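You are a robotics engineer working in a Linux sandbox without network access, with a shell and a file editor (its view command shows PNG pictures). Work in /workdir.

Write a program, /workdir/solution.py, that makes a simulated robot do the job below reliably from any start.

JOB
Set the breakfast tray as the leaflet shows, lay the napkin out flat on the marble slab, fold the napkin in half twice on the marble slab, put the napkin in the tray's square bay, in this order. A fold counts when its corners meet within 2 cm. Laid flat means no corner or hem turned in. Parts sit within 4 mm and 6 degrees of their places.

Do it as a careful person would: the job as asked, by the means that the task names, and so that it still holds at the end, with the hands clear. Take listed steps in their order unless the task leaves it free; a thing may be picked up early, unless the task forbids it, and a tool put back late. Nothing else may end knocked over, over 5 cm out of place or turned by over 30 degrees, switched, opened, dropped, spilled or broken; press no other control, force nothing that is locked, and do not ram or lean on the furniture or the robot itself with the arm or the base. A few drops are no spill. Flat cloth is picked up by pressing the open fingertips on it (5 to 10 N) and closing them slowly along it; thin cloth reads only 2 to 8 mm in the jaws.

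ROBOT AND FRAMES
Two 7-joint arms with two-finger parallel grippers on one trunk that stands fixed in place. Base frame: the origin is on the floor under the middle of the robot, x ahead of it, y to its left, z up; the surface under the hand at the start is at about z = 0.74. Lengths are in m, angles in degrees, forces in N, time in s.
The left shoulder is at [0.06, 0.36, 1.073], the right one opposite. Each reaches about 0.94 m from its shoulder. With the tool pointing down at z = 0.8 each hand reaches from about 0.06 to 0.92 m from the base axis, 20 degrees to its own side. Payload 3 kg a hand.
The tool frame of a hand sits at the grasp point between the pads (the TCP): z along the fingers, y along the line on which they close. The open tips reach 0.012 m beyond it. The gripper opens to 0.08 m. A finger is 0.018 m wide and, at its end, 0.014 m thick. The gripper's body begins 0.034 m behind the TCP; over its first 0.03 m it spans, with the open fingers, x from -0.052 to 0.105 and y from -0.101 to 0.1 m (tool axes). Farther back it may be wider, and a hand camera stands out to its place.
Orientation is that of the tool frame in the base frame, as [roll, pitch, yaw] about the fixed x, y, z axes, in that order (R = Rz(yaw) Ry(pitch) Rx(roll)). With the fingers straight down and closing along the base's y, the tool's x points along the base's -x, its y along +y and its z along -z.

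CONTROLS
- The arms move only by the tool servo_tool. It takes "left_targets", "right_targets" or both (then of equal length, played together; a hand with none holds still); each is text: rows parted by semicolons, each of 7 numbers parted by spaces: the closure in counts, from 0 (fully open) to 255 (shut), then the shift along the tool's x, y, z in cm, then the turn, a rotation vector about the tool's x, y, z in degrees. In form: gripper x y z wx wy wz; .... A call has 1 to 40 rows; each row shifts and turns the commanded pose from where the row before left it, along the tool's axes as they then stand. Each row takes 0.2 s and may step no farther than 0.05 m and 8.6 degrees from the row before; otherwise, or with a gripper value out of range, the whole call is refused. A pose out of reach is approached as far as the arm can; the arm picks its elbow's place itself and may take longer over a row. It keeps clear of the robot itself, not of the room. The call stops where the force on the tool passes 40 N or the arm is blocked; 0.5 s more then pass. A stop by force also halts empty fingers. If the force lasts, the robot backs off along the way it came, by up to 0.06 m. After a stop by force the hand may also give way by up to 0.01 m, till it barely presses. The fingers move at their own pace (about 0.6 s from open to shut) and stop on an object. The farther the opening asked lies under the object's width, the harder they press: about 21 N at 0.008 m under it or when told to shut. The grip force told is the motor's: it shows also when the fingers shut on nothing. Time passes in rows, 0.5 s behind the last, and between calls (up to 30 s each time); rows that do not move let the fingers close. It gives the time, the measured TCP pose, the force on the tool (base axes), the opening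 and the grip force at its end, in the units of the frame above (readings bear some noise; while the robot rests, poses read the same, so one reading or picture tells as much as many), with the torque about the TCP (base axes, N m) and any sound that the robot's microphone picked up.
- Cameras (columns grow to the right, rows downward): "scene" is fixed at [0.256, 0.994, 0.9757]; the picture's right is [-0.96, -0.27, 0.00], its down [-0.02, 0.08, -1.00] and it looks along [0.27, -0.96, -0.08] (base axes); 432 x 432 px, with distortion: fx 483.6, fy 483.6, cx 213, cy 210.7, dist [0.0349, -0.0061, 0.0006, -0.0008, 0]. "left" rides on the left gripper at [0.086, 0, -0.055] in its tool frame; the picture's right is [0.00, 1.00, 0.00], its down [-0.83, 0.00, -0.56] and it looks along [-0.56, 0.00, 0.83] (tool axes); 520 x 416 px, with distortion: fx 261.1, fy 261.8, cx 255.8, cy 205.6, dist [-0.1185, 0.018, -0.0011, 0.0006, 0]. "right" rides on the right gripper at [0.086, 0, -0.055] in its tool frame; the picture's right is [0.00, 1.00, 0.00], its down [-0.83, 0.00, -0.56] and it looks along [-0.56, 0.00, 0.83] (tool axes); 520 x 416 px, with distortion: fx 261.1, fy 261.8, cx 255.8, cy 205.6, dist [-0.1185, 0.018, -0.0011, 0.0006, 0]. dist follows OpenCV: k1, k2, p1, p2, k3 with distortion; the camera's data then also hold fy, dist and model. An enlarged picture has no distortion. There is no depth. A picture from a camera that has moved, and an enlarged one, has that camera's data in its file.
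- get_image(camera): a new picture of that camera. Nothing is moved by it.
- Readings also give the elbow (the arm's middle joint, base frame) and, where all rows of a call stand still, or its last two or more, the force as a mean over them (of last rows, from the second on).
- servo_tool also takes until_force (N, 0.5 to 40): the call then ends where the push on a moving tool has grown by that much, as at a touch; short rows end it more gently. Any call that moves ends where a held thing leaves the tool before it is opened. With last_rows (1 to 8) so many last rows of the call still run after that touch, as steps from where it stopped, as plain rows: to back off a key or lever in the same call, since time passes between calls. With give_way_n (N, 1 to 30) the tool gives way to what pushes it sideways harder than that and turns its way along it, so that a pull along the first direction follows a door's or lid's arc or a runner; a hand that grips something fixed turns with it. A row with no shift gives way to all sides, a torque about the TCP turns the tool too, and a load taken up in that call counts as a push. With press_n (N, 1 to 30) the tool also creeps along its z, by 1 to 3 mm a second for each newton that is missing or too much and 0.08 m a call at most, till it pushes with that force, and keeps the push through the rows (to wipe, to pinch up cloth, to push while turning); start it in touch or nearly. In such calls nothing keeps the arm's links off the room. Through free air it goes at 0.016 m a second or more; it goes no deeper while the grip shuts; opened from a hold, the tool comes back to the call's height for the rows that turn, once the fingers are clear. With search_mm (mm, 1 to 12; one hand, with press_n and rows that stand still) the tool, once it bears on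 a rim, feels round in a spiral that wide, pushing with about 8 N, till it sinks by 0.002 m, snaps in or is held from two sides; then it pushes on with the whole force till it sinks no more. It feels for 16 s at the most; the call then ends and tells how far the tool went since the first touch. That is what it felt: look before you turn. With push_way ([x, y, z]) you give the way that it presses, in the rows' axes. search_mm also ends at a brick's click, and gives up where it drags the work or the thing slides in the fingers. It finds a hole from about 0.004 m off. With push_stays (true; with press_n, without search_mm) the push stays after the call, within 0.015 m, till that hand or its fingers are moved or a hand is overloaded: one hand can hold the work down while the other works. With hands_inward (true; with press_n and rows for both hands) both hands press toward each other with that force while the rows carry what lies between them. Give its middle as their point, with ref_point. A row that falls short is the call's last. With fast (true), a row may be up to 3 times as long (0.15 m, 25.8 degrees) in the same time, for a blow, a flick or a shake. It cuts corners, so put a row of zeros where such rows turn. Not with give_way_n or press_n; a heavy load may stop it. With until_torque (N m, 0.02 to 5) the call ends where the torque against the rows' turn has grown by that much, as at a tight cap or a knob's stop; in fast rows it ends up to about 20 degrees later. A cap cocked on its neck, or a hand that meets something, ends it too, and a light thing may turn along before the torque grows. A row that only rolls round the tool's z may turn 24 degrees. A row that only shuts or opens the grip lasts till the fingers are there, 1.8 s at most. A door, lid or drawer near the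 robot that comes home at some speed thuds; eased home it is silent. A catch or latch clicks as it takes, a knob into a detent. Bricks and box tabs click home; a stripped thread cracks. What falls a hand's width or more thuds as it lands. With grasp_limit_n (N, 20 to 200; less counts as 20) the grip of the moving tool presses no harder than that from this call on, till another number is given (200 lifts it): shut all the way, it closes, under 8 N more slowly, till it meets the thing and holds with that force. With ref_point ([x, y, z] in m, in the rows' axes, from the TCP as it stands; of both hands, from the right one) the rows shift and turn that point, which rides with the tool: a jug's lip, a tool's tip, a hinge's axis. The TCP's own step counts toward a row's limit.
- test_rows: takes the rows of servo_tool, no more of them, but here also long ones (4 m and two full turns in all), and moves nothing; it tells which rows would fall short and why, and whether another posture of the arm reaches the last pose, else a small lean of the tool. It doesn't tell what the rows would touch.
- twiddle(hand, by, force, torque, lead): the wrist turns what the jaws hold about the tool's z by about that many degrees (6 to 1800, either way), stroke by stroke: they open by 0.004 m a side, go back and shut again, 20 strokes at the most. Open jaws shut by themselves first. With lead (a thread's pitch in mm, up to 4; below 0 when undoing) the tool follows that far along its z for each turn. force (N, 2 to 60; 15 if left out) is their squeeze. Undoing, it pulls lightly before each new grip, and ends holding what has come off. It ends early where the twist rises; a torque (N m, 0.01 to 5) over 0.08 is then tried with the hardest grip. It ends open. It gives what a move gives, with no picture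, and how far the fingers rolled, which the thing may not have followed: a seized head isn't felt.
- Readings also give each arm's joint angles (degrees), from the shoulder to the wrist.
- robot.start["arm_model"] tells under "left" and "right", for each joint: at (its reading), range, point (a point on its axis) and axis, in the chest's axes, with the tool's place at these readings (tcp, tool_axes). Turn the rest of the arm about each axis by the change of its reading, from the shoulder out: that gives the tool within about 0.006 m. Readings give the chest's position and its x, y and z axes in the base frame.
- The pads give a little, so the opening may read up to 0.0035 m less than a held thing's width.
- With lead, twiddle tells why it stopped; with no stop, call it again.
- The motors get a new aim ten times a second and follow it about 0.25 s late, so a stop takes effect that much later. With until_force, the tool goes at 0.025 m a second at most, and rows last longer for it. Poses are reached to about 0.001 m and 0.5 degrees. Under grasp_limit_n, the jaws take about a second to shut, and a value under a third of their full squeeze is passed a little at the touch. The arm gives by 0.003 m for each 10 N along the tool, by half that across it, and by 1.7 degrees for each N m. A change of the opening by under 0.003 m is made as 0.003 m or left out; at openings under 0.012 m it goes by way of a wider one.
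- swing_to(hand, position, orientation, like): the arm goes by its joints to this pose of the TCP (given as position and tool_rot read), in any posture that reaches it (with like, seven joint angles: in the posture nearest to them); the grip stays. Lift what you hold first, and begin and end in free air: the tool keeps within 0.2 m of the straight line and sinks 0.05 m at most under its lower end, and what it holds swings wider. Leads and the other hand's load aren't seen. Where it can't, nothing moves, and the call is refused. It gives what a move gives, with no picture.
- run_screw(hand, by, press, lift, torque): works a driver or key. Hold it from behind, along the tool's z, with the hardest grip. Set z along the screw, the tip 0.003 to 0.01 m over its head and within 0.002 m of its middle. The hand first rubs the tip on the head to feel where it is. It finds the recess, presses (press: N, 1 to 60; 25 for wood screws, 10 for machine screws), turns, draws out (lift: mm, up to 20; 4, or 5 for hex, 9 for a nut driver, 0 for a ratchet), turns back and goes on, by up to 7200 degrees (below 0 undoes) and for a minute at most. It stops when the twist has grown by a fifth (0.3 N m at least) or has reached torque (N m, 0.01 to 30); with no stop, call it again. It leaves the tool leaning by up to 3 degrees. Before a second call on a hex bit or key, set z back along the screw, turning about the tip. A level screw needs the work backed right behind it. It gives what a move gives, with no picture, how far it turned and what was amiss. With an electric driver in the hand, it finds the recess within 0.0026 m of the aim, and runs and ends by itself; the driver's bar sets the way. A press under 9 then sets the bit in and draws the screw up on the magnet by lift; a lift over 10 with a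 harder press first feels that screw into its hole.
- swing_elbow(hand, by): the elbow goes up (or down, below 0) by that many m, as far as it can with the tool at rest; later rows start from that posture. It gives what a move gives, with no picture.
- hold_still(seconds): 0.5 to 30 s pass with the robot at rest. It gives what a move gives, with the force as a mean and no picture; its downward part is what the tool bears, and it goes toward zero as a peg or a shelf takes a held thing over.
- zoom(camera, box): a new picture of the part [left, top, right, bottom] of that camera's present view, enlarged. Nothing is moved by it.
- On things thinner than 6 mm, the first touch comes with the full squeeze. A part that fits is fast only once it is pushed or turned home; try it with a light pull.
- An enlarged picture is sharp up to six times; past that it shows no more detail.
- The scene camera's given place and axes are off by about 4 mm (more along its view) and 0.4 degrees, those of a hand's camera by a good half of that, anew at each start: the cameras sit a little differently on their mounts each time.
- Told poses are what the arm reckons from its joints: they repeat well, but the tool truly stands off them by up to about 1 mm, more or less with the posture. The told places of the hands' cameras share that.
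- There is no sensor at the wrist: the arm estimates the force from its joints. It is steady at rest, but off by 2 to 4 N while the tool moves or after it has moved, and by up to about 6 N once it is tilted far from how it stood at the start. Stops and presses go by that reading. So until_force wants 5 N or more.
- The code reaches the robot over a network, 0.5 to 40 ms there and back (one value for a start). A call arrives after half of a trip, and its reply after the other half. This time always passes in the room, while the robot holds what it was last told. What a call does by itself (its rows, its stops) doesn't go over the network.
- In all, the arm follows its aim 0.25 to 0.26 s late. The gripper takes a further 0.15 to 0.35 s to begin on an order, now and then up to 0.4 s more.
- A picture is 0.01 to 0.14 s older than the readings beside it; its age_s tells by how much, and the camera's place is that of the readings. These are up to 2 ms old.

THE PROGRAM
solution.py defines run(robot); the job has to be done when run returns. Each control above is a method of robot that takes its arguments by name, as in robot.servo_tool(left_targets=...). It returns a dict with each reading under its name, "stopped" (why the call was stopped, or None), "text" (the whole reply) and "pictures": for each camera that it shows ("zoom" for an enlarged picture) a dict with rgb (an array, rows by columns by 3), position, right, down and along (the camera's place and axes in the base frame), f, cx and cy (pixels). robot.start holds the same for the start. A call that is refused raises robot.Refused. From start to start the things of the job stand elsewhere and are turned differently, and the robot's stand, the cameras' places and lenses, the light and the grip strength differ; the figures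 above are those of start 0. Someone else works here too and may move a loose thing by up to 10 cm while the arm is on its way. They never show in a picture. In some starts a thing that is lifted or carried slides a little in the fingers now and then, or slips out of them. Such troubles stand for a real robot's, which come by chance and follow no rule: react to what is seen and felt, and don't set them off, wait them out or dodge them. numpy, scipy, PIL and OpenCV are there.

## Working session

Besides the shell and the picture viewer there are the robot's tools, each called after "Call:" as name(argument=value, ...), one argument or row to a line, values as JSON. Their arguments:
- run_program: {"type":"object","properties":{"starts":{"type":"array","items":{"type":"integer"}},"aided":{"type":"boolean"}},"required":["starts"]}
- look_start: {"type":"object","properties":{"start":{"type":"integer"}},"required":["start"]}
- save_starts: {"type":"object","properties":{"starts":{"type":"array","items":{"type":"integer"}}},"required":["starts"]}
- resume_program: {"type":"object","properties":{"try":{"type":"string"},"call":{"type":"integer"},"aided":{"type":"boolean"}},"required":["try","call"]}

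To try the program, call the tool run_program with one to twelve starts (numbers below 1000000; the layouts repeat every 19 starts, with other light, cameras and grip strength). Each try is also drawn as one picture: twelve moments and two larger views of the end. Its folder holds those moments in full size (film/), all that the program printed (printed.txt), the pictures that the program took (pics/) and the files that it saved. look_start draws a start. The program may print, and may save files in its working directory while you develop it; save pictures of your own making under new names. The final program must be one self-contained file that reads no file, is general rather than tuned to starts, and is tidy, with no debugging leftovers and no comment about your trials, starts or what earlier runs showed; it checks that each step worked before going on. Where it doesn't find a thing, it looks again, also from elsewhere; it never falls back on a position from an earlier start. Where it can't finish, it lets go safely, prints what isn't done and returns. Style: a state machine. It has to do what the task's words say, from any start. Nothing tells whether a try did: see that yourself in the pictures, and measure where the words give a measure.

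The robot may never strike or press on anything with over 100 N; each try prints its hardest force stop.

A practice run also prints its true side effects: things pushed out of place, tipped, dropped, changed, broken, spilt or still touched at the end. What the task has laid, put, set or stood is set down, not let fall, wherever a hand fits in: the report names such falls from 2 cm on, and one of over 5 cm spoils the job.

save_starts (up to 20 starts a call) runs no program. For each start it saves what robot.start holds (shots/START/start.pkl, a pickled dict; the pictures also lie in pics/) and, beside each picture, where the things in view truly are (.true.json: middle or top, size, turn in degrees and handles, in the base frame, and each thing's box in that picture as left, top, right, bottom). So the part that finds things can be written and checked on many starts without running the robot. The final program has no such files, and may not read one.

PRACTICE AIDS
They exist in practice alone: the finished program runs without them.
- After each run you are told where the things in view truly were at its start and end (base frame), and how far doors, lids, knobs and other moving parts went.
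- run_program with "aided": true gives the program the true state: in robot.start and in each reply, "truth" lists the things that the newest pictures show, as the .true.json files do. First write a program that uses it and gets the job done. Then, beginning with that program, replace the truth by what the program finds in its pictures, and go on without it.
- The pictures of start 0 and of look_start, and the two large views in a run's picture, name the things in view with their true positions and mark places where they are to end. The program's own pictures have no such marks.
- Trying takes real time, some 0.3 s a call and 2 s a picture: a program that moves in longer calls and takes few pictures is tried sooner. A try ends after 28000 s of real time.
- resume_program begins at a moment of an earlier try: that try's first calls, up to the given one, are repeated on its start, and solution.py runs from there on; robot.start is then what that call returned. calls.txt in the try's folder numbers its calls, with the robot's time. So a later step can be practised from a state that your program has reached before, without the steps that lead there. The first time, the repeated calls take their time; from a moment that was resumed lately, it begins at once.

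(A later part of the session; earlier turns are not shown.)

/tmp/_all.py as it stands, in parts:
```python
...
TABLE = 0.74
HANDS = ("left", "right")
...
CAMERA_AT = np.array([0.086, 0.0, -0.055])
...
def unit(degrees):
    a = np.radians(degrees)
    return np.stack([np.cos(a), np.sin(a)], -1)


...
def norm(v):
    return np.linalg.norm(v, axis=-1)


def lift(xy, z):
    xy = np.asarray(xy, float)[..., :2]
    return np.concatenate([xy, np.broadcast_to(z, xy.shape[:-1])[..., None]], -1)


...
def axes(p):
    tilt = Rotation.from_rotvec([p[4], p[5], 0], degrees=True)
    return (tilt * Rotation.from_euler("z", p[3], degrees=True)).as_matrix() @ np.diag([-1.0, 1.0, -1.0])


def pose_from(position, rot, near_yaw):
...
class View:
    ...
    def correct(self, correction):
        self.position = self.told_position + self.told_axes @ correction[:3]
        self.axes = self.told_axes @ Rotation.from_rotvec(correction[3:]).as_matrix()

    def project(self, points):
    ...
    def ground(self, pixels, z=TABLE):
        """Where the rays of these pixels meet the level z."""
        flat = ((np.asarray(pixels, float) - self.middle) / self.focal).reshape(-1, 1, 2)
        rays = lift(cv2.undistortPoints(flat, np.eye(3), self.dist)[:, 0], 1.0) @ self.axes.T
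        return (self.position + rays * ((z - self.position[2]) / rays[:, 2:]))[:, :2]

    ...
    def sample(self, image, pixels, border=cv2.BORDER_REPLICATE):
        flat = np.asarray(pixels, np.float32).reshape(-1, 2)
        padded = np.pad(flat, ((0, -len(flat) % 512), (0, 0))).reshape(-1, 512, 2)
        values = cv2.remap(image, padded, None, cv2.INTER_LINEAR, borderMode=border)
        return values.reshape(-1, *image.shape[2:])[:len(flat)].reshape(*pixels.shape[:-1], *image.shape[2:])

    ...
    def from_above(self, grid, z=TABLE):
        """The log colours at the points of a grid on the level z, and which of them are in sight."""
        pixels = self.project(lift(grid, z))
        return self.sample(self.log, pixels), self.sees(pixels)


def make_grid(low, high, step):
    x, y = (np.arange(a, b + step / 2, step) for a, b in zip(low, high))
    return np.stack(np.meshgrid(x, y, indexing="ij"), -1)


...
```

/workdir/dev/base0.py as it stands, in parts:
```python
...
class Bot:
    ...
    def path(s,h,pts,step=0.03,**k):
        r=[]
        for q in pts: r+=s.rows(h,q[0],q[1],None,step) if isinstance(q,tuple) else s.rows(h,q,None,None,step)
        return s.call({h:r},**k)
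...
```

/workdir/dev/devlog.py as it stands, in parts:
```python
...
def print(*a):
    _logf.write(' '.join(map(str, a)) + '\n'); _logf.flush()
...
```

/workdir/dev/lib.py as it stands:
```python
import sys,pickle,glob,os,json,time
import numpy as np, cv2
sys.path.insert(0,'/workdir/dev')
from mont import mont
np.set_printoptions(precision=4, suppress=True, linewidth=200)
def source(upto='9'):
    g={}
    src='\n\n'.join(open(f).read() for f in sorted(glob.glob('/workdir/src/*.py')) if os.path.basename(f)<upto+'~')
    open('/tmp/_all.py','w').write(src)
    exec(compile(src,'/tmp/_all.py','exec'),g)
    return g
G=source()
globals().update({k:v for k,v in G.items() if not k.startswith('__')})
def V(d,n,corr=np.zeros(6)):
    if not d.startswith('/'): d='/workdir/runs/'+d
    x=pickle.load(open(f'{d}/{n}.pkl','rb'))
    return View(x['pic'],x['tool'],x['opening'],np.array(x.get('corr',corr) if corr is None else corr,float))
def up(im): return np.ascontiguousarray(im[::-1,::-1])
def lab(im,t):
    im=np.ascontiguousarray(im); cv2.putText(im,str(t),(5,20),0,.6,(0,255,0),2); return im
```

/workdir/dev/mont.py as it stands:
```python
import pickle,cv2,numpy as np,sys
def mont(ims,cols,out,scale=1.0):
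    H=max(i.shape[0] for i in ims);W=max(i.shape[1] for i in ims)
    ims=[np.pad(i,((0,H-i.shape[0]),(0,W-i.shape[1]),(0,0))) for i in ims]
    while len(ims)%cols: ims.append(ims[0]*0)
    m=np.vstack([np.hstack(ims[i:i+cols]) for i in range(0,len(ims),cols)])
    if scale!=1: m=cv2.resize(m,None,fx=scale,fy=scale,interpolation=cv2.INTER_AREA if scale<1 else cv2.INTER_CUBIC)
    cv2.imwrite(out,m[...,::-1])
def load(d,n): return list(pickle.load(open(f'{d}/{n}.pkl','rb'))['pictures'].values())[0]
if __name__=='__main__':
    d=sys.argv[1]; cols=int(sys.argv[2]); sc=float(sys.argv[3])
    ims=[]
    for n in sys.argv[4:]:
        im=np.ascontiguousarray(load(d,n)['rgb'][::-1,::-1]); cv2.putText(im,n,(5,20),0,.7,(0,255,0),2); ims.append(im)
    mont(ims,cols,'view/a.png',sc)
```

View /workdir/view/a.png

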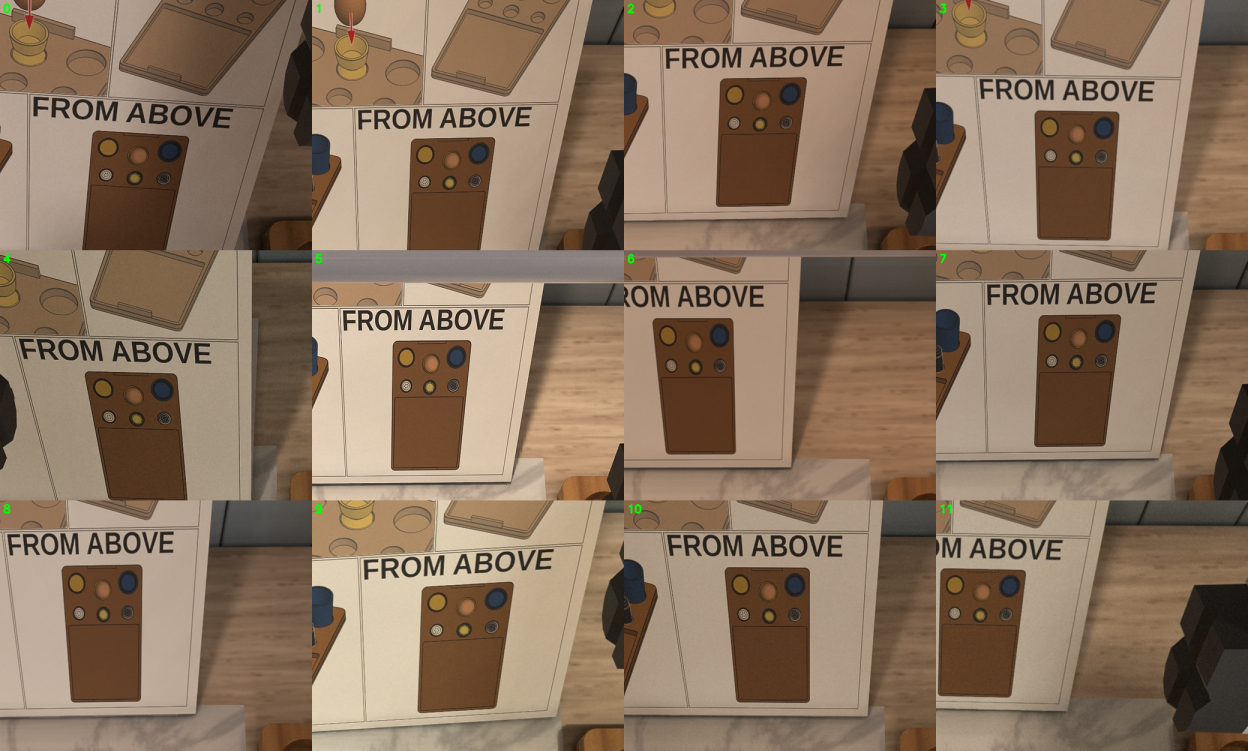

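View /workdir/view/b.png

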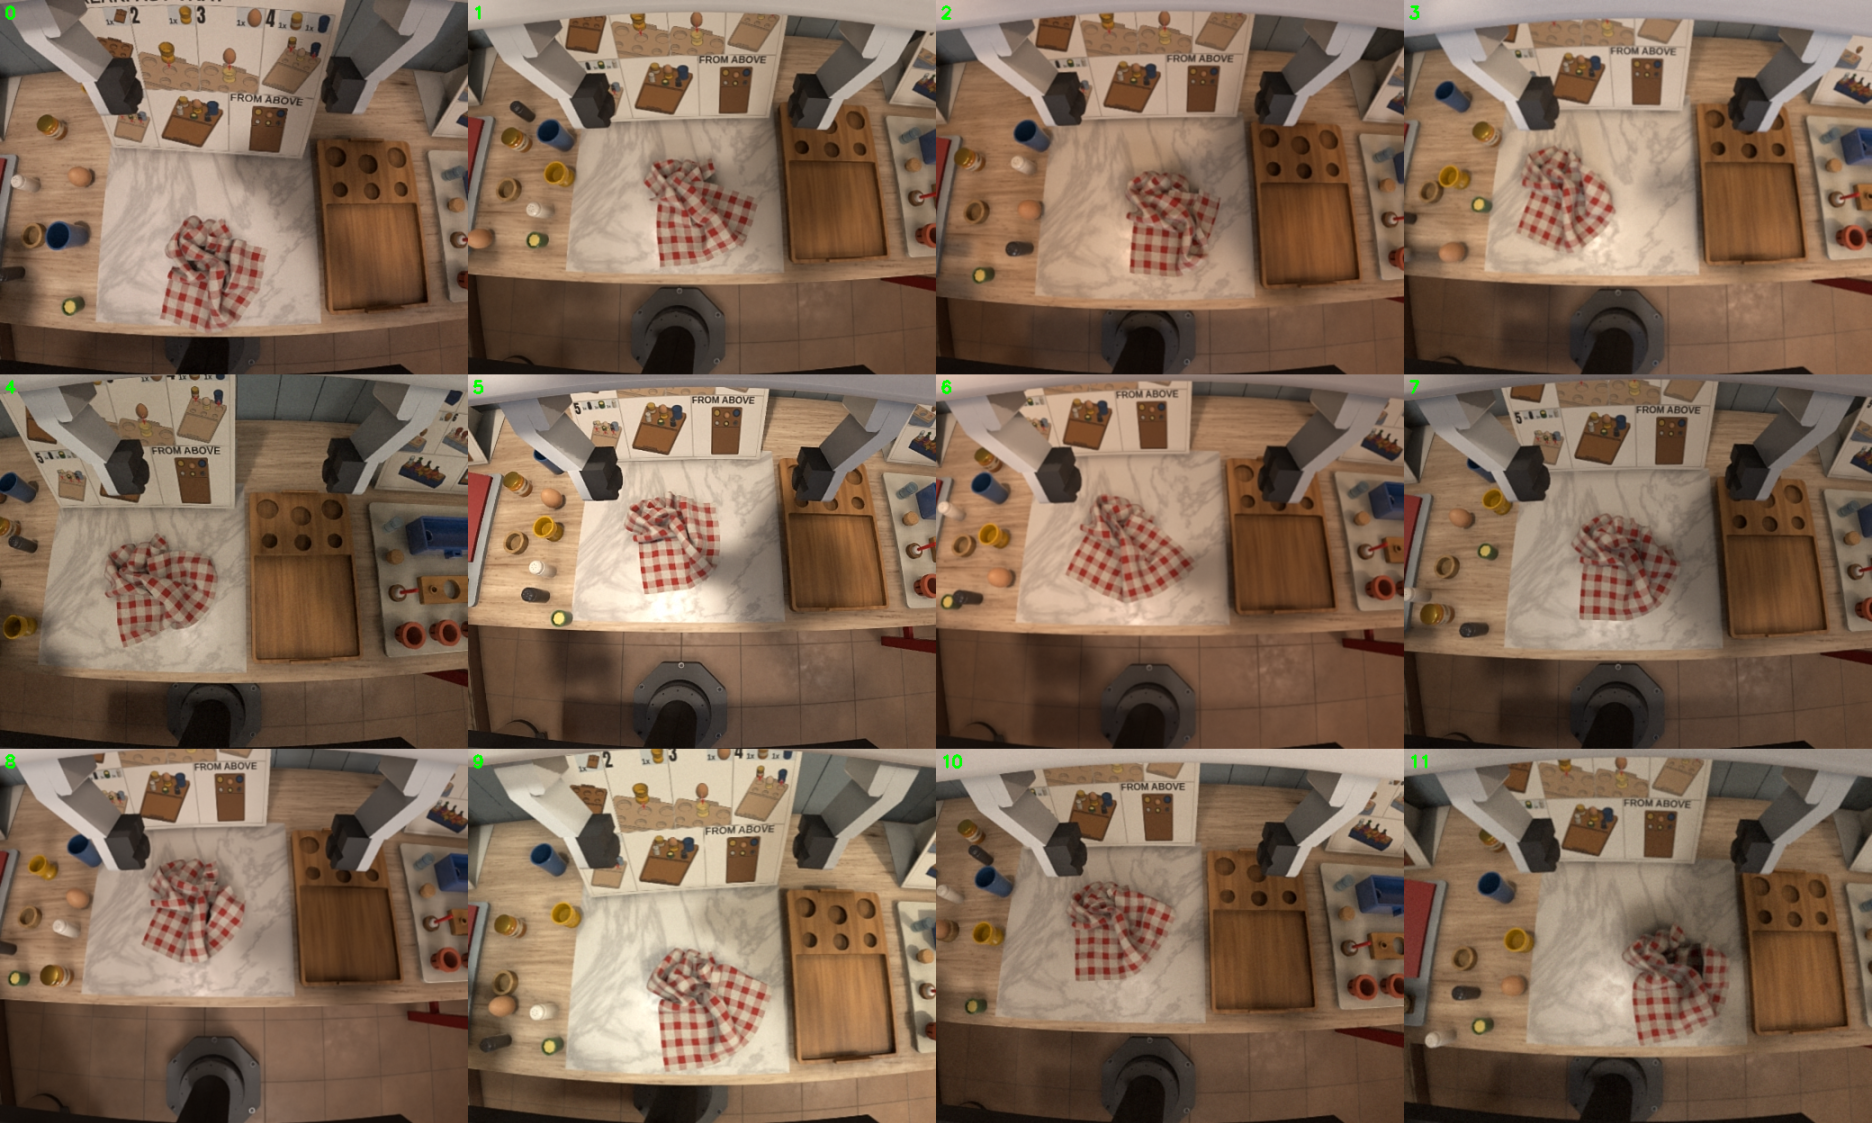

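```bash
cd /workdir; python3 - <<'E'
import sys; sys.path.insert(0,'/workdir/dev')
from lib import *
for s in range(19):
    st=pickle.load(open(f'shots/{s}/start.pkl','rb'))
    out=[]
    for h in HANDS:
        p=pose_from(st[h+'_position'],st[h+'_tool_rot'],0); R=axes(p); pic=st['pictures'][h]
        at=(np.array(pic['position'])-p[:3])@R; al=np.array(pic['along'])@R; rt=np.array(pic['right'])@R
        out.append(f"{at} pitch {np.degrees(np.arctan2(-al[0],al[2])):.1f} side {np.degrees(al[1]):.1f} roll {np.degrees(rt[0]):.1f} f {pic['f']:.0f} {pic['rgb'].shape[:2]}")
    print(s,' | '.join(out), st['chest position'], st['left_position'], st['right_position'])
E
```

```text
0 [ 0.0854  0.0006 -0.0539] pitch 34.2 side 0.1 roll -0.1 f 261 (416, 520) | [ 0.0846  0.001  -0.0542] pitch 34.2 side 0.0 roll -0.1 f 261 (416, 520) [-0.0001, 0.0001, 1.0731] [0.5866, 0.2946, 0.9989] [0.5954, -0.2113, 1.0739]
1 [ 0.0864  0.0001 -0.0538] pitch 34.2 side 0.0 roll 0.0 f 261 (416, 520) | [ 0.0868  0.0006 -0.0543] pitch 34.2 side 0.0 roll -0.0 f 261 (416, 520) [-0.0001, -0.0, 1.0731] [0.5327, 0.1392, 1.0348] [0.5916, -0.3086, 1.0067]
2 [ 0.0861 -0.0004 -0.0539] pitch 34.3 side -0.0 roll 0.0 f 261 (416, 520) | [ 0.0865 -0.0001 -0.0543] pitch 34.3 side -0.1 roll -0.0 f 261 (416, 520) [-0.0003, 0.0001, 1.0731] [0.4791, 0.2129, 1.027] [0.4877, -0.2634, 1.0336]
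3 [ 0.0853 -0.0007 -0.054 ] pitch 34.2 side 0.1 roll -0.0 f 261 (416, 520) | [ 0.0855 -0.001  -0.0542] pitch 34.1 side 0.1 roll -0.0 f 261 (416, 520) [-0.0001, 0.0001, 1.073] [0.5356, 0.2968, 1.0755] [0.6142, -0.2265, 1.036]
4 [ 0.0852  0.0006 -0.0537] pitch 34.3 side -0.1 roll -0.1 f 261 (416, 520) | [ 0.0847  0.0004 -0.0542] pitch 34.2 side -0.1 roll -0.0 f 261 (416, 520) [-0.0, -0.0, 1.0731] [0.4526, 0.3208, 1.0713] [0.4048, -0.0687, 1.0865]
5 [ 0.0848  0.0005 -0.0539] pitch 34.1 side 0.1 roll 0.1 f 261 (416, 520) | [ 0.0844  0.0008 -0.0541] pitch 34.1 side 0.0 roll 0.0 f 261 (416, 520) [-0.0001, 0.0001, 1.0729] [0.469, 0.7137, 0.9834] [0.6087, -0.2664, 1.0556]
6 [ 0.0853 -0.0009 -0.054 ] pitch 34.2 side 0.0 roll 0.1 f 261 (416, 520) | [ 0.0853 -0.0009 -0.0542] pitch 34.3 side -0.0 roll -0.0 f 261 (416, 520) [-0.0002, 0.0, 1.0731] [0.3424, 0.6708, 1.0802] [0.5721, -0.2284, 1.0633]
7 [ 0.085   0.     -0.0538] pitch 34.2 side 0.0 roll -0.0 f 261 (416, 520) | [ 0.0846 -0.0003 -0.0542] pitch 34.2 side -0.0 roll -0.1 f 261 (416, 520) [-0.0001, -0.0, 1.0729] [0.5463, 0.2621, 0.9851] [0.6131, -0.3236, 1.016]
8 [ 0.0858 -0.0003 -0.0542] pitch 34.2 side 0.1 roll 0.1 f 261 (416, 520) | [ 0.0866 -0.0009 -0.0542] pitch 34.2 side 0.0 roll -0.0 f 261 (416, 520) [0.0002, -0.0, 1.073] [0.5677, 0.2833, 1.034] [0.6294, -0.1726, 1.0589]
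9 [ 0.0862  0.0002 -0.054 ] pitch 34.3 side 0.0 roll -0.0 f 261 (416, 520) | [ 0.0868  0.0003 -0.054 ] pitch 34.2 side 0.1 roll 0.0 f 261 (416, 520) [0.0, 0.0, 1.073] [0.5862, 0.1833, 1.0814] [0.4932, -0.205, 0.9949]
10 [ 0.0849 -0.0002 -0.0536] pitch 34.2 side -0.0 roll -0.1 f 261 (416, 520) | [ 0.085  -0.001  -0.0544] pitch 34.2 side -0.0 roll -0.0 f 261 (416, 520) [-0.0001, -0.0, 1.0731] [0.5491, 0.3802, 1.0746] [0.6132, -0.2241, 1.0309]
11 [ 0.0851 -0.0007 -0.0538] pitch 34.3 side -0.0 roll 0.0 f 261 (416, 520) | [ 0.0849 -0.0014 -0.0544] pitch 34.2 side 0.0 roll 0.1 f 261 (416, 520) [-0.0, -0.0, 1.073] [0.5943, 0.1567, 1.0649] [0.4733, -0.291, 0.9908]
12 [ 0.0859  0.0007 -0.0537] pitch 34.2 side -0.0 roll -0.1 f 261 (416, 520) | [ 0.086   0.0012 -0.0541] pitch 34.3 side 0.0 roll 0.0 f 261 (416, 520) [-0.0002, -0.0001, 1.0729] [0.4614, 0.7232, 0.9817] [0.5947, -0.2605, 1.0269]
13 [ 0.0854  0.0005 -0.054 ] pitch 34.2 side -0.0 roll -0.0 f 261 (416, 520) | [ 0.0844  0.0006 -0.0545] pitch 34.2 side -0.0 roll -0.1 f 261 (416, 520) [0.0001, 0.0002, 1.0728] [0.4993, 0.1621, 1.0132] [0.5953, -0.2501, 0.9844]
14 [ 0.0859 -0.0004 -0.0536] pitch 34.3 side 0.1 roll -0.0 f 261 (416, 520) | [ 0.0856 -0.001  -0.0541] pitch 34.3 side 0.1 roll 0.0 f 261 (416, 520) [-0.0001, 0.0001, 1.073] [0.5638, 0.3051, 1.0651] [0.5773, -0.1966, 1.0472]
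15 [ 0.0851 -0.0005 -0.0537] pitch 34.3 side 0.0 roll 0.0 f 261 (416, 520) | [ 0.0845 -0.0006 -0.0543] pitch 34.3 side -0.0 roll 0.0 f 261 (416, 520) [-0.0001, 0.0001, 1.0729] [0.6238, 0.3056, 1.0223] [0.6641, -0.132, 1.0749]
16 [ 0.086  -0.0005 -0.0538] pitch 34.2 side 0.0 roll 0.1 f 261 (416, 520) | [ 0.0867 -0.0006 -0.0545] pitch 34.2 side -0.0 roll -0.0 f 261 (416, 520) [-0.0001, 0.0001, 1.0729] [0.5151, 0.315, 1.0777] [0.5974, -0.1475, 1.0367]
17 [ 0.0855  0.0006 -0.0537] pitch 34.1 side 0.1 roll 0.1 f 261 (416, 520) | [ 0.0848  0.0011 -0.0543] pitch 34.1 side 0.0 roll 0.1 f 261 (416, 520) [-0.0001, 0.0, 1.0731] [0.5768, 0.2997, 1.0049] [0.6438, -0.2364, 1.0433]
18 [ 0.0852  0.0002 -0.054 ] pitch 34.1 side 0.1 roll -0.0 f 261 (416, 520) | [ 0.0847  0.0001 -0.054 ] pitch 34.2 side 0.1 roll 0.0 f 261 (416, 520) [-0.0, -0.0, 1.0729] [0.4513, 0.2705, 1.0848] [0.5256, -0.1307, 1.0802]
```

```bash
cd /workdir; cat > src/20_calib.py <<'E'
# ---------------------------------------------------------------- camera calibration

def redness(log):
    """High on the napkin's red and pink checks, low on marble, wood and paper."""
    return log[..., 0] - 2 * log[..., 1] + log[..., 2]


def vein_matches(views, grid, wanted):
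    """Pairs of pixels, in two views each, that show the same piece of the marble's veins."""
    half, slack = 20, 9
    plans = []
    for view in views:
        log, seen = view.from_above(grid)
        grey = log.mean(-1)
        tint = ndimage.gaussian_filter(np.abs(redness(log) - np.median(redness(log)[seen & wanted])), 3)
        usable = ndimage.binary_erosion(seen & wanted & (tint < 0.06), iterations=4)
        plans.append((ndimage.gaussian_filter(grey, 1.0) - ndimage.gaussian_filter(grey, 4), usable))
    matches = []
    for a, b in ((a, b) for a in range(len(views)) for b in range(a)):
        both = ndimage.minimum_filter(plans[a][1] & plans[b][1], 2 * half + 9, mode="constant")
        both[:half + slack] = both[-half - slack:] = both[:, :half + slack] = both[:, -half - slack:] = False
        spots = np.argwhere(both[::16, ::16]) * 16
        found = []
        for i, j in spots:
            r = half + slack
            score = cv2.matchTemplate(plans[b][0][i - r:i + r + 1, j - r:j + r + 1],
                                      plans[a][0][i - half:i + half + 1, j - half:j + half + 1], cv2.TM_CCOEFF_NORMED)
            u, v = np.unravel_index(score.argmax(), score.shape)
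            if score[u, v] < 0.65 or not (0 < u < 2 * slack and 0 < v < 2 * slack):
                continue
            near = score[u - 1:u + 2, v - 1:v + 2]
            slope = np.array([near[2, 1] - near[0, 1], near[1, 2] - near[1, 0]]) / 2
            twist = (near[2, 2] + near[0, 0] - near[0, 2] - near[2, 0]) / 4
            bend = -np.array([[near[2, 1] - 2 * near[1, 1] + near[0, 1], twist],
                              [twist, near[1, 2] - 2 * near[1, 1] + near[1, 0]]])
            if np.linalg.eigvalsh(bend)[0] > 0.015:
                shift = np.array([u, v]) - slack + np.linalg.solve(bend, slope)
                found.append((grid[i, j], grid[i, j] + shift * (grid[1, 0, 0] - grid[0, 0, 0])))
        if found:
            here, there = np.array(found).transpose(1, 0, 2)
            matches.append((views[a], views[a].project(lift(here, TABLE)),
                            views[b], views[b].project(lift(there, TABLE))))
    return matches


def calibrate(views, grid, wanted):
    """The shift and turn of a camera on its mount that make its views of the slab agree, or None."""
    spread = np.array([0.003] * 3 + [np.radians(0.3)] * 3)
    correction = np.zeros(6)

    def gaps(x):
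        for view in views:
            view.correct(x * spread)
        apart = [a.ground(here) - b.ground(there) for a, here, b, there in matches]
        return np.concatenate([np.concatenate(apart).ravel() / 0.0004, x * 2])

    for _ in range(2):
        matches = vein_matches(views, grid, wanted)
        if len(matches) < 3 or sum(len(m[1]) for m in matches) < 40:
            return None
        correction = optimize.least_squares(gaps, correction, loss="soft_l1").x
    return correction * spread if np.median(np.abs(gaps(correction))) < 1.5 else None
E
cat > dev/t_cal.py <<'E'
import sys; sys.path.insert(0,'/workdir/dev')
from lib import *
C={}
for s in range(12):
    d=f'010_start{s}'; T=pickle.load(open(f'/workdir/runs/{d}/truth.pkl','rb')); S=T['S']
    grid=make_grid(S+[-0.2,-0.22],S+[0.12,0.22],0.001); wanted=np.ones(grid.shape[:2],bool)
    for h,names in (('right','r1 r2 r3 r4'),('left','l1 l2 l3 l4')):
        vs=[V(d,n) for n in names.split()]
        t=time.time(); c=calibrate(vs,grid,wanted); t=time.time()-t
        m=vein_matches(vs,grid,wanted)
        res=[(len(x[1]),np.round(np.median(x[0].ground(x[1])-x[2].ground(x[3]),0)*1000,1).tolist()) for x in m]
        al=np.concatenate([x[0].ground(x[1])-x[2].ground(x[3]) for x in m])
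        C[s,h]=c
        print(s,h,None if c is None else (np.round(c[:3]*1000,1),np.round(np.degrees(c[3:]),2)),len(al),round(np.median(norm(al))*1000,2),f'{t:.1f}s')
pickle.dump(C,open('/workdir/dev/cal010.pkl','wb'))
E
python3 dev/t_cal.py
```

```text
0 right (array([-0.6, -3.3,  5.3]), array([-0.15, -0.25,  0.2 ])) 514 0.36 0.7s
0 left (array([ 0.8, -0.9, -0.7]), array([-0.04,  0.07, -0.12])) 601 0.26 0.8s
1 right (array([-1.2,  2.6,  0.2]), array([ 0.11, -0.18, -0.43])) 493 0.27 0.6s
1 left (array([-0.3,  2.9, -1.6]), array([ 0.03,  0.43, -0.58])) 569 0.24 0.7s
2 right (array([-2.4, -0.3, -2.6]), array([-0.23,  0.26,  0.05])) 468 0.32 0.6s
2 left (array([1. , 2.3, 0.3]), array([ 0.07, -0.05,  0.4 ])) 561 0.24 0.6s
3 right (array([ 1.6,  1.8, -1.3]), array([-0.42, -0.04, -0.28])) 514 0.16 0.6s
3 left (array([-0.3,  1.8,  3. ]), array([-0.36,  0.03,  0.14])) 331 0.27 0.5s
4 right (array([-0.8, -1.6,  0.6]), array([ 0.03,  0.09, -0.03])) 335 0.3 0.4s
4 left (array([ 0.9,  0.1, -1.5]), array([ 0.11,  0.16, -0.69])) 435 0.14 0.5s
5 right (array([ 0.2,  0.2, -3.4]), array([-0.08,  0.17, -0.01])) 310 0.33 0.4s
5 left (array([-0.1, -0.2, -3.5]), array([ 0.08,  0.2 , -0.06])) 343 0.46 0.4s
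6 right (array([-2.1,  1.9,  3.7]), array([-0.4 ,  0.25, -0.14])) 302 0.27 0.4s
6 left (array([-0.3, -2.1, -5.8]), array([-0.09,  0.02,  0.17])) 316 0.4 0.5s
7 right (array([-1.8,  1.4,  2.9]), array([-0.21,  0.22,  0.2 ])) 341 0.19 0.4s
7 left (array([-1.4, -0.4,  1. ]), array([-0.1 ,  0.03, -0.15])) 345 0.26 0.5s
8 right (array([ 0.3, -0.5,  2.4]), array([-0.11,  0.06, -0.13])) 382 0.21 0.5s
8 left (array([-0.5, -0.4, -3.2]), array([-0.27, -0.3 ,  0.15])) 421 0.26 0.5s
9 right (array([ 0. , -1.4,  1.4]), array([-0.23,  0.16, -0.18])) 431 0.33 0.5s
9 left (array([ 2.5, -0.9, -4.8]), array([-0.07, -0.03, -0.12])) 569 0.25 0.6s
10 right (array([-0.4,  1.1, -1.5]), array([-0.1 ,  0.12, -0.27])) 481 0.25 0.5s
10 left (array([-2.4,  1.1, -2.4]), array([0.15, 0.17, 0.06])) 552 0.25 0.6s
11 right (array([ 2. , -0.1, -0.4]), array([ 0.1 ,  0.04, -0.28])) 479 0.31 0.6s
11 left (array([ 0.2,  2.2, -5.1]), array([ 0.12,  0.04, -0.1 ])) 560 0.31 0.7s
```

```bash
cd /workdir; cat > dev/t_tray0.py <<'E'
import sys; sys.path.insert(0,'/workdir/dev')
from lib import *
C=pickle.load(open('/workdir/dev/cal010.pkl','rb'))
ims=[]
g=make_grid((-0.19,-0.125),(0.19,0.125),0.0005)
for n,z in (('t0',0.761),('t0z',0.761),('t1',0.761)):
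    acc=[]
    for s in range(12):
        d=f'010_start{s}'; T=pickle.load(open(f'/workdir/runs/{d}/truth.pkl','rb')); S=T['S']
        v=V(d,n,C[s,'right'])
        log,seen=v.from_above(g+S+[-0.007,-0.346],z)
        acc.append(log)
    m=np.exp(np.mean(acc,0))-8
    ims.append(up(np.clip(m*1.6,0,255).astype(np.uint8)))
mont(ims,3,'/workdir/view/a.png',1.25)
ims=[lab(up(V(f'010_start{s}','t0z').rgb),s) for s in range(12)]
mont(ims,4,'/workdir/view/b.png',0.8)
E
python3 dev/t_tray0.py
```

```text
(no output)
```

View /workdir/view/a.png

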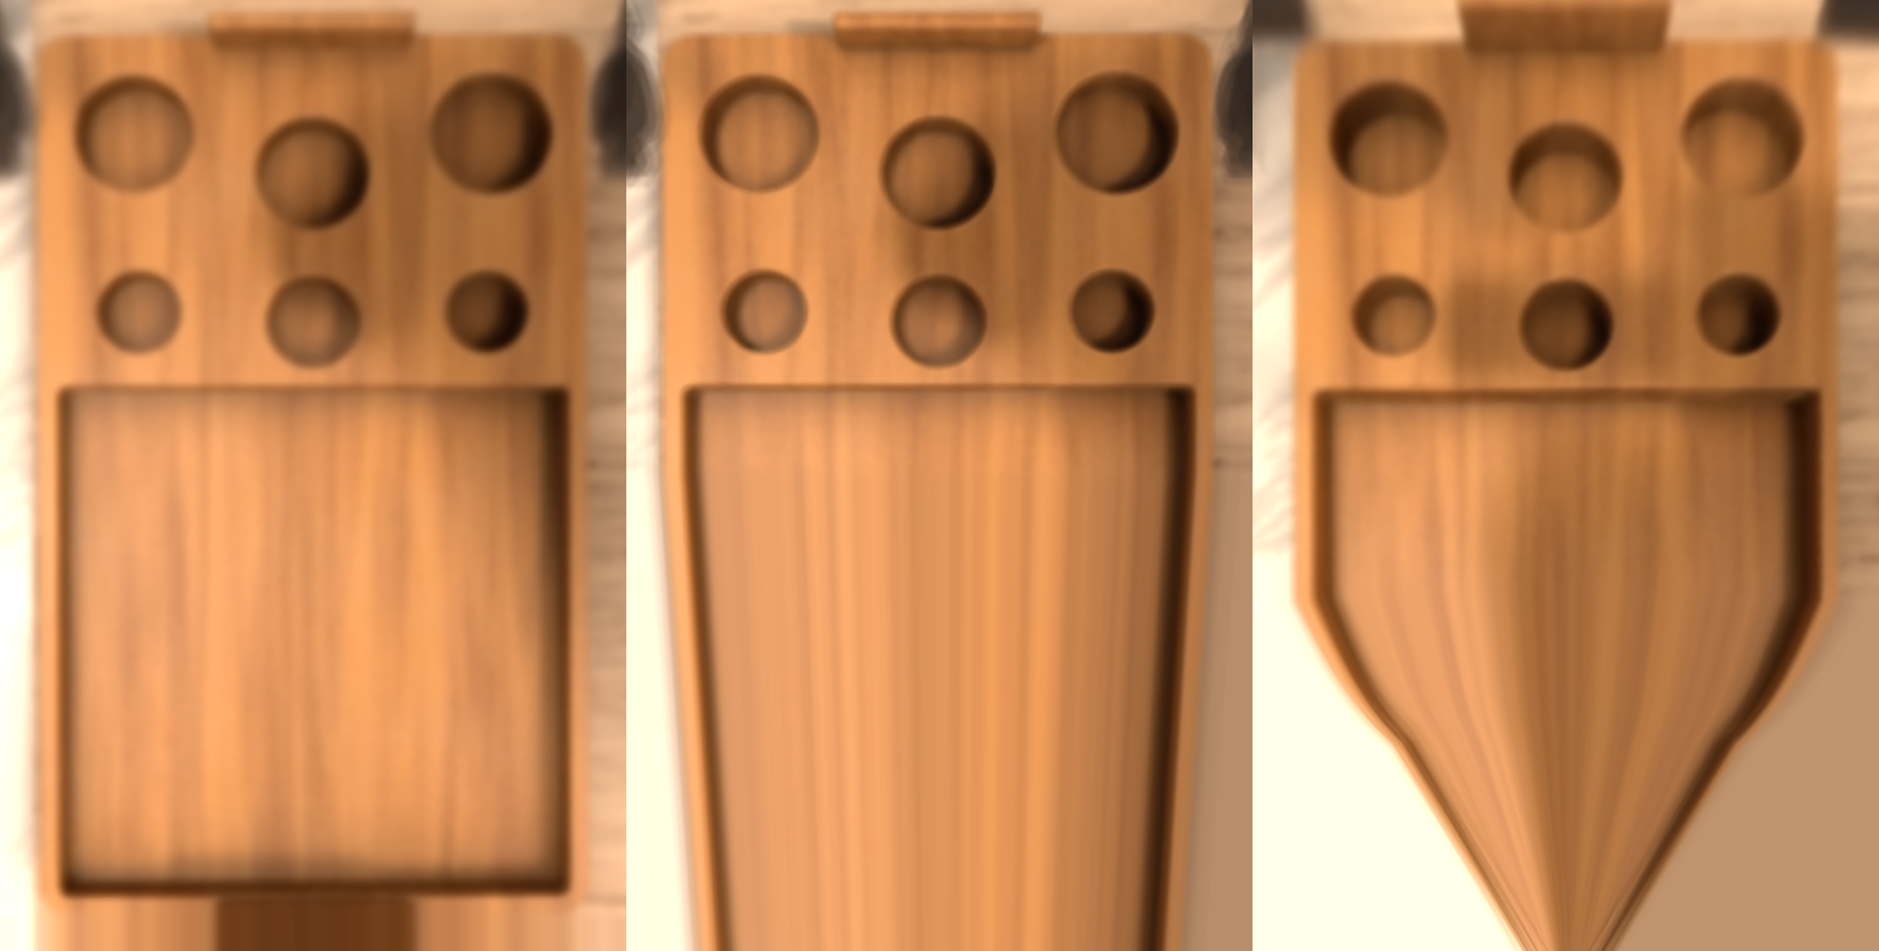

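View /workdir/view/b.png

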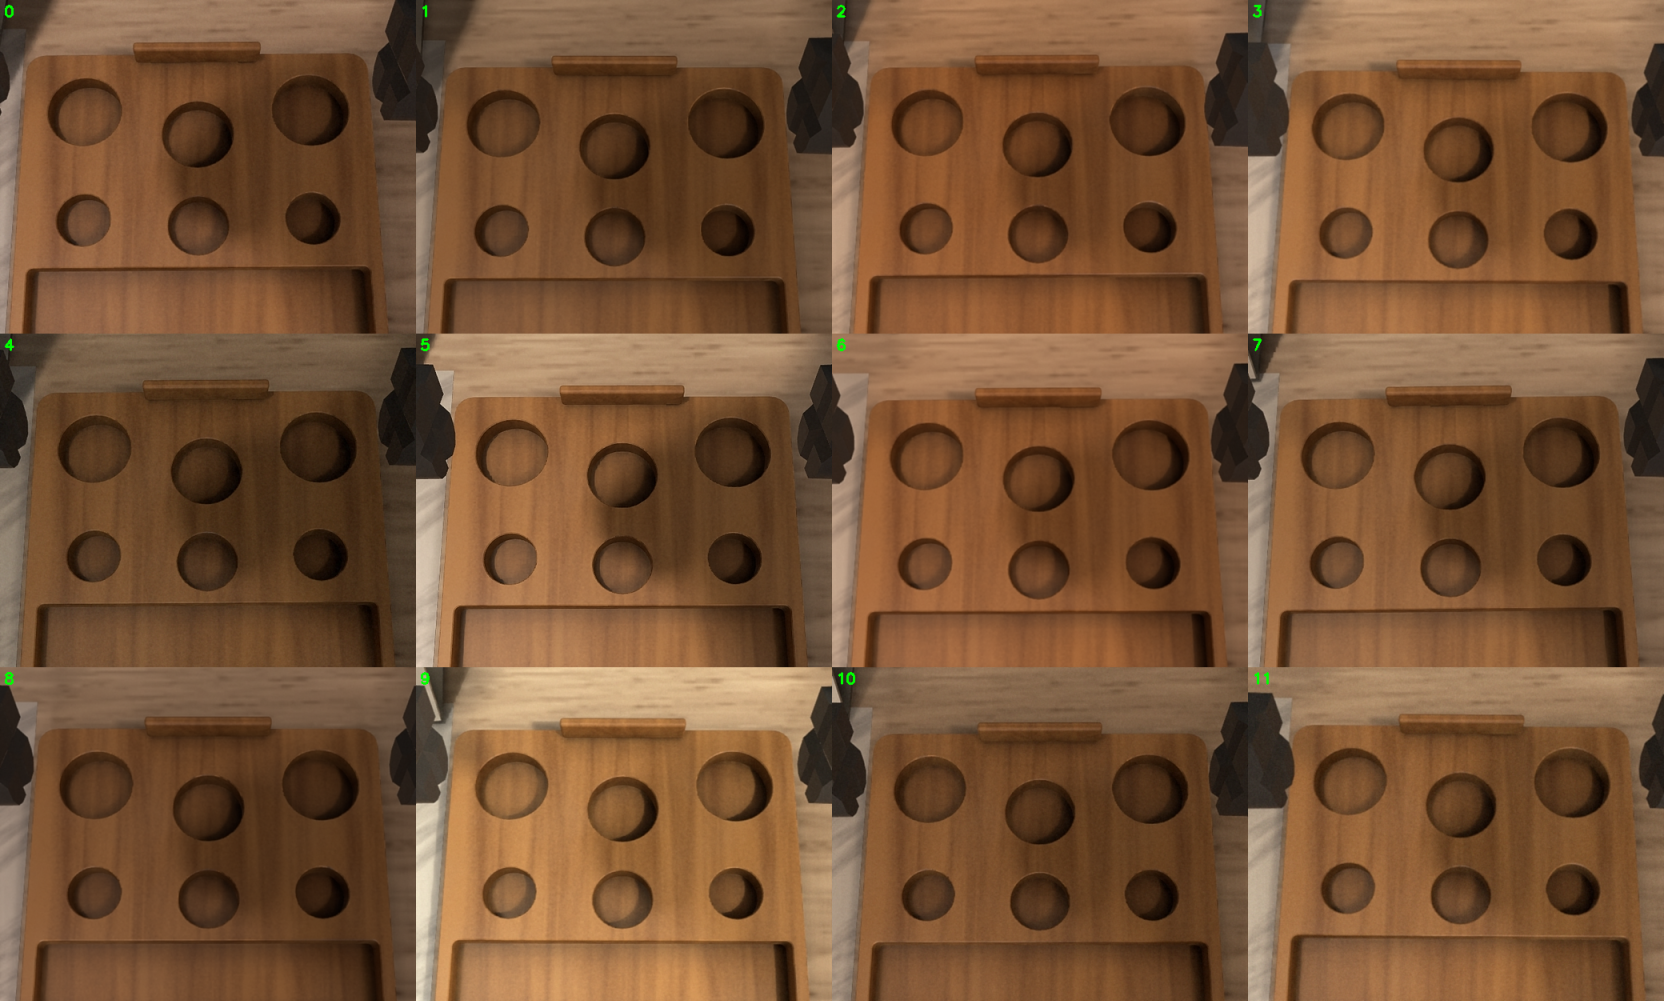

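```bash
cd /workdir; cat > dev/t_tray1.py <<'E'
import sys; sys.path.insert(0,'/workdir/dev')
from lib import *
C=pickle.load(open('/workdir/dev/cal010.pkl','rb'))
W0=dict(honey=(0.137,0.0715,.0235),cup=(0.121,0,.0226),beaker=(0.137,-0.0715,.0242),salt=(0.0655,0.07,.0168),butter=(0.062,0,.0187),pepper=(0.0655,-0.07,.0168))
ang=np.arange(0,360,6.); off=np.arange(-0.003,0.0031,0.0002)
res={}
for z in (0.756,0.757,0.758,0.759):
  out={k:{} for k in W0}
  for n in ('t0z','t1'):
    for s in range(12):
        d=f'010_start{s}'; T=pickle.load(open(f'/workdir/runs/{d}/truth.pkl','rb')); S=T['S']
        v=V(d,n,C[s,'right']); c=S+[-0.007,-0.346]
        for k,(x,y,r) in W0.items():
            p=np.array([x,y,r])
            for it in range(3):
                pts=c+p[:2]+unit(ang)[:,None]*(p[2]+off)[None,:,None]
                g=v.sample(v.log,v.project(lift(pts,z))).mean(-1)
                dg=np.gradient(g,axis=1); j=dg.argmax(1); w=dg.max(1)
                e=c+p[:2]+unit(ang)*(p[2]+off[j])[:,None]
                p=optimize.least_squares(lambda q:(norm(e-c-q[:2])-q[2])/0.0003,p,loss='cauchy').x
            out[k].setdefault(n,[]).append(p)
  print('z',z)
  for k in W0: print(k,*[(np.round(np.mean(out[k][n],0)*1000,1),np.round(np.std(out[k][n],0)*1000,1)) for n in ('t0z','t1')])
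E
python3 dev/t_tray1.py
```

```text
z 0.756
honey (array([139.5,  73.2,  23.6]), array([1. , 1. , 0.1])) (array([140.5,  72.9,  23.4]), array([0.9, 1.1, 0.2]))
cup (array([123.6,   0.7,  22.5]), array([0.9, 1. , 0.1])) (array([124.4,   0.1,  22.5]), array([0.8, 1.1, 0.1]))
beaker (array([139.9, -71.9,  24.5]), array([1. , 1. , 0.1])) (array([140.7, -73. ,  24.5]), array([0.9, 1.2, 0.1]))
salt (array([66.9, 70.9, 16.6]), array([0.9, 1. , 0.1])) (array([67.5, 70.8, 16.5]), array([1. , 1.1, 0.1]))
butter (array([63.1,  0.3, 18.6]), array([0.9, 1. , 0.1])) (array([63.8, -0. , 18.4]), array([0.9, 1.1, 0.1]))
pepper (array([ 67.4, -70. ,  16.4]), array([0.9, 1. , 0.1])) (array([ 68.1, -71.1,  16.3]), array([0.9, 1.1, 0.1]))
z 0.757
honey (array([138.9,  72.9,  23.6]), array([1. , 1. , 0.1])) (array([139.3,  72.4,  23.3]), array([0.9, 1.1, 0.2]))
cup (array([123.1,   0.7,  22.5]), array([0.9, 1. , 0.1])) (array([123.3,   0. ,  22.4]), array([0.8, 1.1, 0.1]))
beaker (array([139.4, -71.6,  24.4]), array([1. , 1. , 0.1])) (array([139.5, -72.5,  24.3]), array([0.9, 1.2, 0.1]))
salt (array([66.7, 70.6, 16.6]), array([0.9, 1. , 0.1])) (array([66.7, 70.3, 16.4]), array([0.9, 1.1, 0.1]))
butter (array([62.8,  0.3, 18.6]), array([0.9, 1. , 0.1])) (array([63.1,  0. , 18.3]), array([0.9, 1.1, 0.1]))
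pepper (array([ 67.1, -69.8,  16.4]), array([0.9, 1. , 0.1])) (array([ 67.4, -70.6,  16.2]), array([0.9, 1.1, 0.1]))
z 0.758
honey (array([138.4,  72.7,  23.5]), array([1. , 1. , 0.1])) (array([138. ,  71.9,  23.1]), array([0.9, 1.1, 0.2]))
cup (array([122.6,   0.7,  22.4]), array([0.9, 1. , 0.1])) (array([122.2,   0. ,  22.2]), array([0.8, 1.1, 0.1]))
beaker (array([138.8, -71.3,  24.3]), array([1. , 1. , 0.1])) (array([138.2, -72. ,  24.2]), array([0.9, 1.1, 0.2]))
salt (array([66.4, 70.4, 16.5]), array([0.9, 1. , 0.1])) (array([66. , 69.9, 16.3]), array([0.9, 1.1, 0.1]))
butter (array([62.5,  0.3, 18.5]), array([0.9, 1. , 0.1])) (array([62.4, -0. , 18.1]), array([0.9, 1.1, 0.1]))
pepper (array([ 66.8, -69.5,  16.3]), array([0.9, 1. , 0.1])) (array([ 66.6, -70.1,  16.1]), array([0.9, 1.1, 0.1]))
z 0.759
honey (array([137.8,  72.4,  23.4]), array([1. , 1. , 0.1])) (array([136.8,  71.4,  22.9]), array([0.9, 1.1, 0.2]))
cup (array([122.1,   0.7,  22.3]), array([0.9, 1. , 0.1])) (array([121.1,   0.1,  22.1]), array([0.8, 1.1, 0.2]))
beaker (array([138.3, -71.1,  24.2]), array([1. , 1. , 0.1])) (array([137.1, -71.5,  24. ]), array([0.9, 1.1, 0.1]))
salt (array([66.1, 70.1, 16.4]), array([0.9, 1. , 0.1])) (array([65.3, 69.4, 16.1]), array([0.9, 1.1, 0.1]))
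butter (array([62.2,  0.3, 18.4]), array([0.9, 1. , 0.1])) (array([61.7, -0. , 18. ]), array([0.9, 1.1, 0.1]))
pepper (array([ 66.5, -69.3,  16.2]), array([0.9, 1. , 0.1])) (array([ 65.9, -69.7,  16. ]), array([0.9, 1.1, 0.1]))
```

```bash
cd /workdir; cat > dev/t_tray2.py <<'E'
import sys; sys.path.insert(0,'/workdir/dev')
from lib import *
C=pickle.load(open('/workdir/dev/cal010.pkl','rb'))
W0=dict(honey=(0.139,0.072,.0235),cup=(0.123,0,.0225),beaker=(0.139,-0.072,.0245),salt=(0.067,0.07,.0165),butter=(0.063,0,.0185),pepper=(0.067,-0.07,.0165))
ang=np.arange(0,360,6.); off=np.arange(-0.003,0.0031,0.0002); z=0.757
for s in range(12):
    d=f'010_start{s}'; T=pickle.load(open(f'/workdir/runs/{d}/truth.pkl','rb')); S=T['S']; c=S+[-0.007,-0.346]
    o=[]
    for n in 'r1 r2 r3 t0z l1 l2 l3'.split():
        v=V(d,n); o.append(np.round((v.told_position-v.tool[:3]-axes(v.tool)@CAMERA_AT)*1000,1))
    v=V(d,'t0z',C[s,'right']); E=[]
    for k,(x,y,r) in W0.items():
        p=np.array([x,y,r])
        for it in range(3):
            pts=c+p[:2]+unit(ang)[:,None]*(p[2]+off)[None,:,None]
            g=v.sample(v.log,v.project(lift(pts,z))).mean(-1)
            dg=np.gradient(g,axis=1); j=dg.argmax(1)
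            e=c+p[:2]+unit(ang)*(p[2]+off[j])[:,None]
            p=optimize.least_squares(lambda q:(norm(e-c-q[:2])-q[2])/0.0003,p,loss='cauchy').x
        E.append(p[:2]-[x,y])
    print(s,'err',np.round(np.mean(E,0)*1000,1),*o)
E
python3 dev/t_tray2.py
```

```text
0 err [0.4 2.3] [ 0.8  0.8 -1. ] [ 1.   1.1 -0.6] [ 0.7  0.7 -0.8] [ 0.9  0.9 -1.1] [ 0.3  0.6 -1.5] [ 0.5  0.2 -1.2] [ 0.1  0.2 -0.9]
1 err [-1.   2.1] [-1.2  0.3 -0.9] [-1.2  1.1 -0.6] [-1.1  0.3 -1. ] [-1.1  0.2 -0.8] [-0.5 -0.  -1. ] [-0.6  0.1 -1.2] [-0.4  0.1 -1.2]
2 err [-0.6 -0.3] [-0.6 -0.5 -0.8] [-1.1 -0.  -0.6] [-0.9 -0.6 -0.7] [-0.5 -0.6 -1. ] [-0.5 -0.3 -0.8] [-0.2 -0.8 -1.2] [-0.7 -0.4 -1.1]
3 err [-0.9 -0.1] [ 0.3 -1.1 -0.8] [ 0.  -1.1 -0.6] [-0.1 -1.3 -0.8] [ 0.3 -1.2 -0.9] [ 0.  -0.6 -1.4] [-0.1 -1.  -1. ] [-0.1 -0.6 -1.2]
4 err [0.9 0. ] [ 0.9  0.4 -1. ] [ 0.8  0.8 -0.8] [ 0.9  0.8 -0.8] [ 0.9  0.5 -0.7] [ 0.6  0.4 -1.2] [ 0.1 -0.  -1. ] [ 0.1  0.3 -1.1]
5 err [0.6 1.5] [ 1.1  0.8 -1. ] [ 1.   1.  -1.1] [ 1.1  0.7 -0.8] [ 1.1  1.  -0.7] [ 0.6  0.9 -1.3] [ 0.4 -0.1 -1.1] [ 0.5  0.8 -1.4]
6 err [ 0.1 -0.7] [ 0.5 -1.2 -0.7] [ 0.1 -1.1 -0.8] [ 0.2 -1.  -0.8] [ 0.3 -1.1 -1.2] [ 0.3 -0.6 -1.3] [ 0.1 -1.  -1.2] [ 0.  -0.6 -1.1]
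7 err [0.8 1.4] [ 1.2 -0.2 -1. ] [ 1.   0.3 -0.8] [ 1.2  0.1 -0.8] [ 1.2  0.1 -0.6] [ 0.7 -0.  -1.3] [ 0.6 -0.3 -1.2] [ 0.4  0.4 -0.9]
8 err [-0.9  0.1] [-0.6 -0.9 -0.8] [-0.7 -0.4 -0.8] [-1.  -0.8 -0.9] [-0.6 -0.6 -1. ] [-0.1 -0.4 -1.1] [-0.2 -0.7 -0.7] [-0.6 -0.5 -1. ]
9 err [-1.5  0.9] [-0.6  0.5 -1. ] [-1.   0.6 -0.9] [-1.1  0.8 -0.8] [-0.8  0.7 -0.8] [-0.5  0.2 -1.2] [-0.6  0.  -0.9] [-0.7  0.3 -1.1]
10 err [ 0.3 -0.1] [ 0.9 -1.1 -1.4] [ 1.  -0.9 -0.7] [ 0.7 -1.  -0.9] [ 0.9 -0.9 -0.7] [ 0.6 -0.7 -1.6] [ 0.4 -0.7 -1.2] [ 0.1 -0.6 -1.1]
11 err [ 1.7 -0.6] [ 1.  -1.1 -1.1] [ 0.8 -1.  -0.9] [ 0.8 -1.3 -1.1] [ 1.  -1.  -1.1] [ 0.8 -0.7 -1.8] [ 0.6 -0.6 -1.3] [ 0.3 -0.8 -1.7]
```

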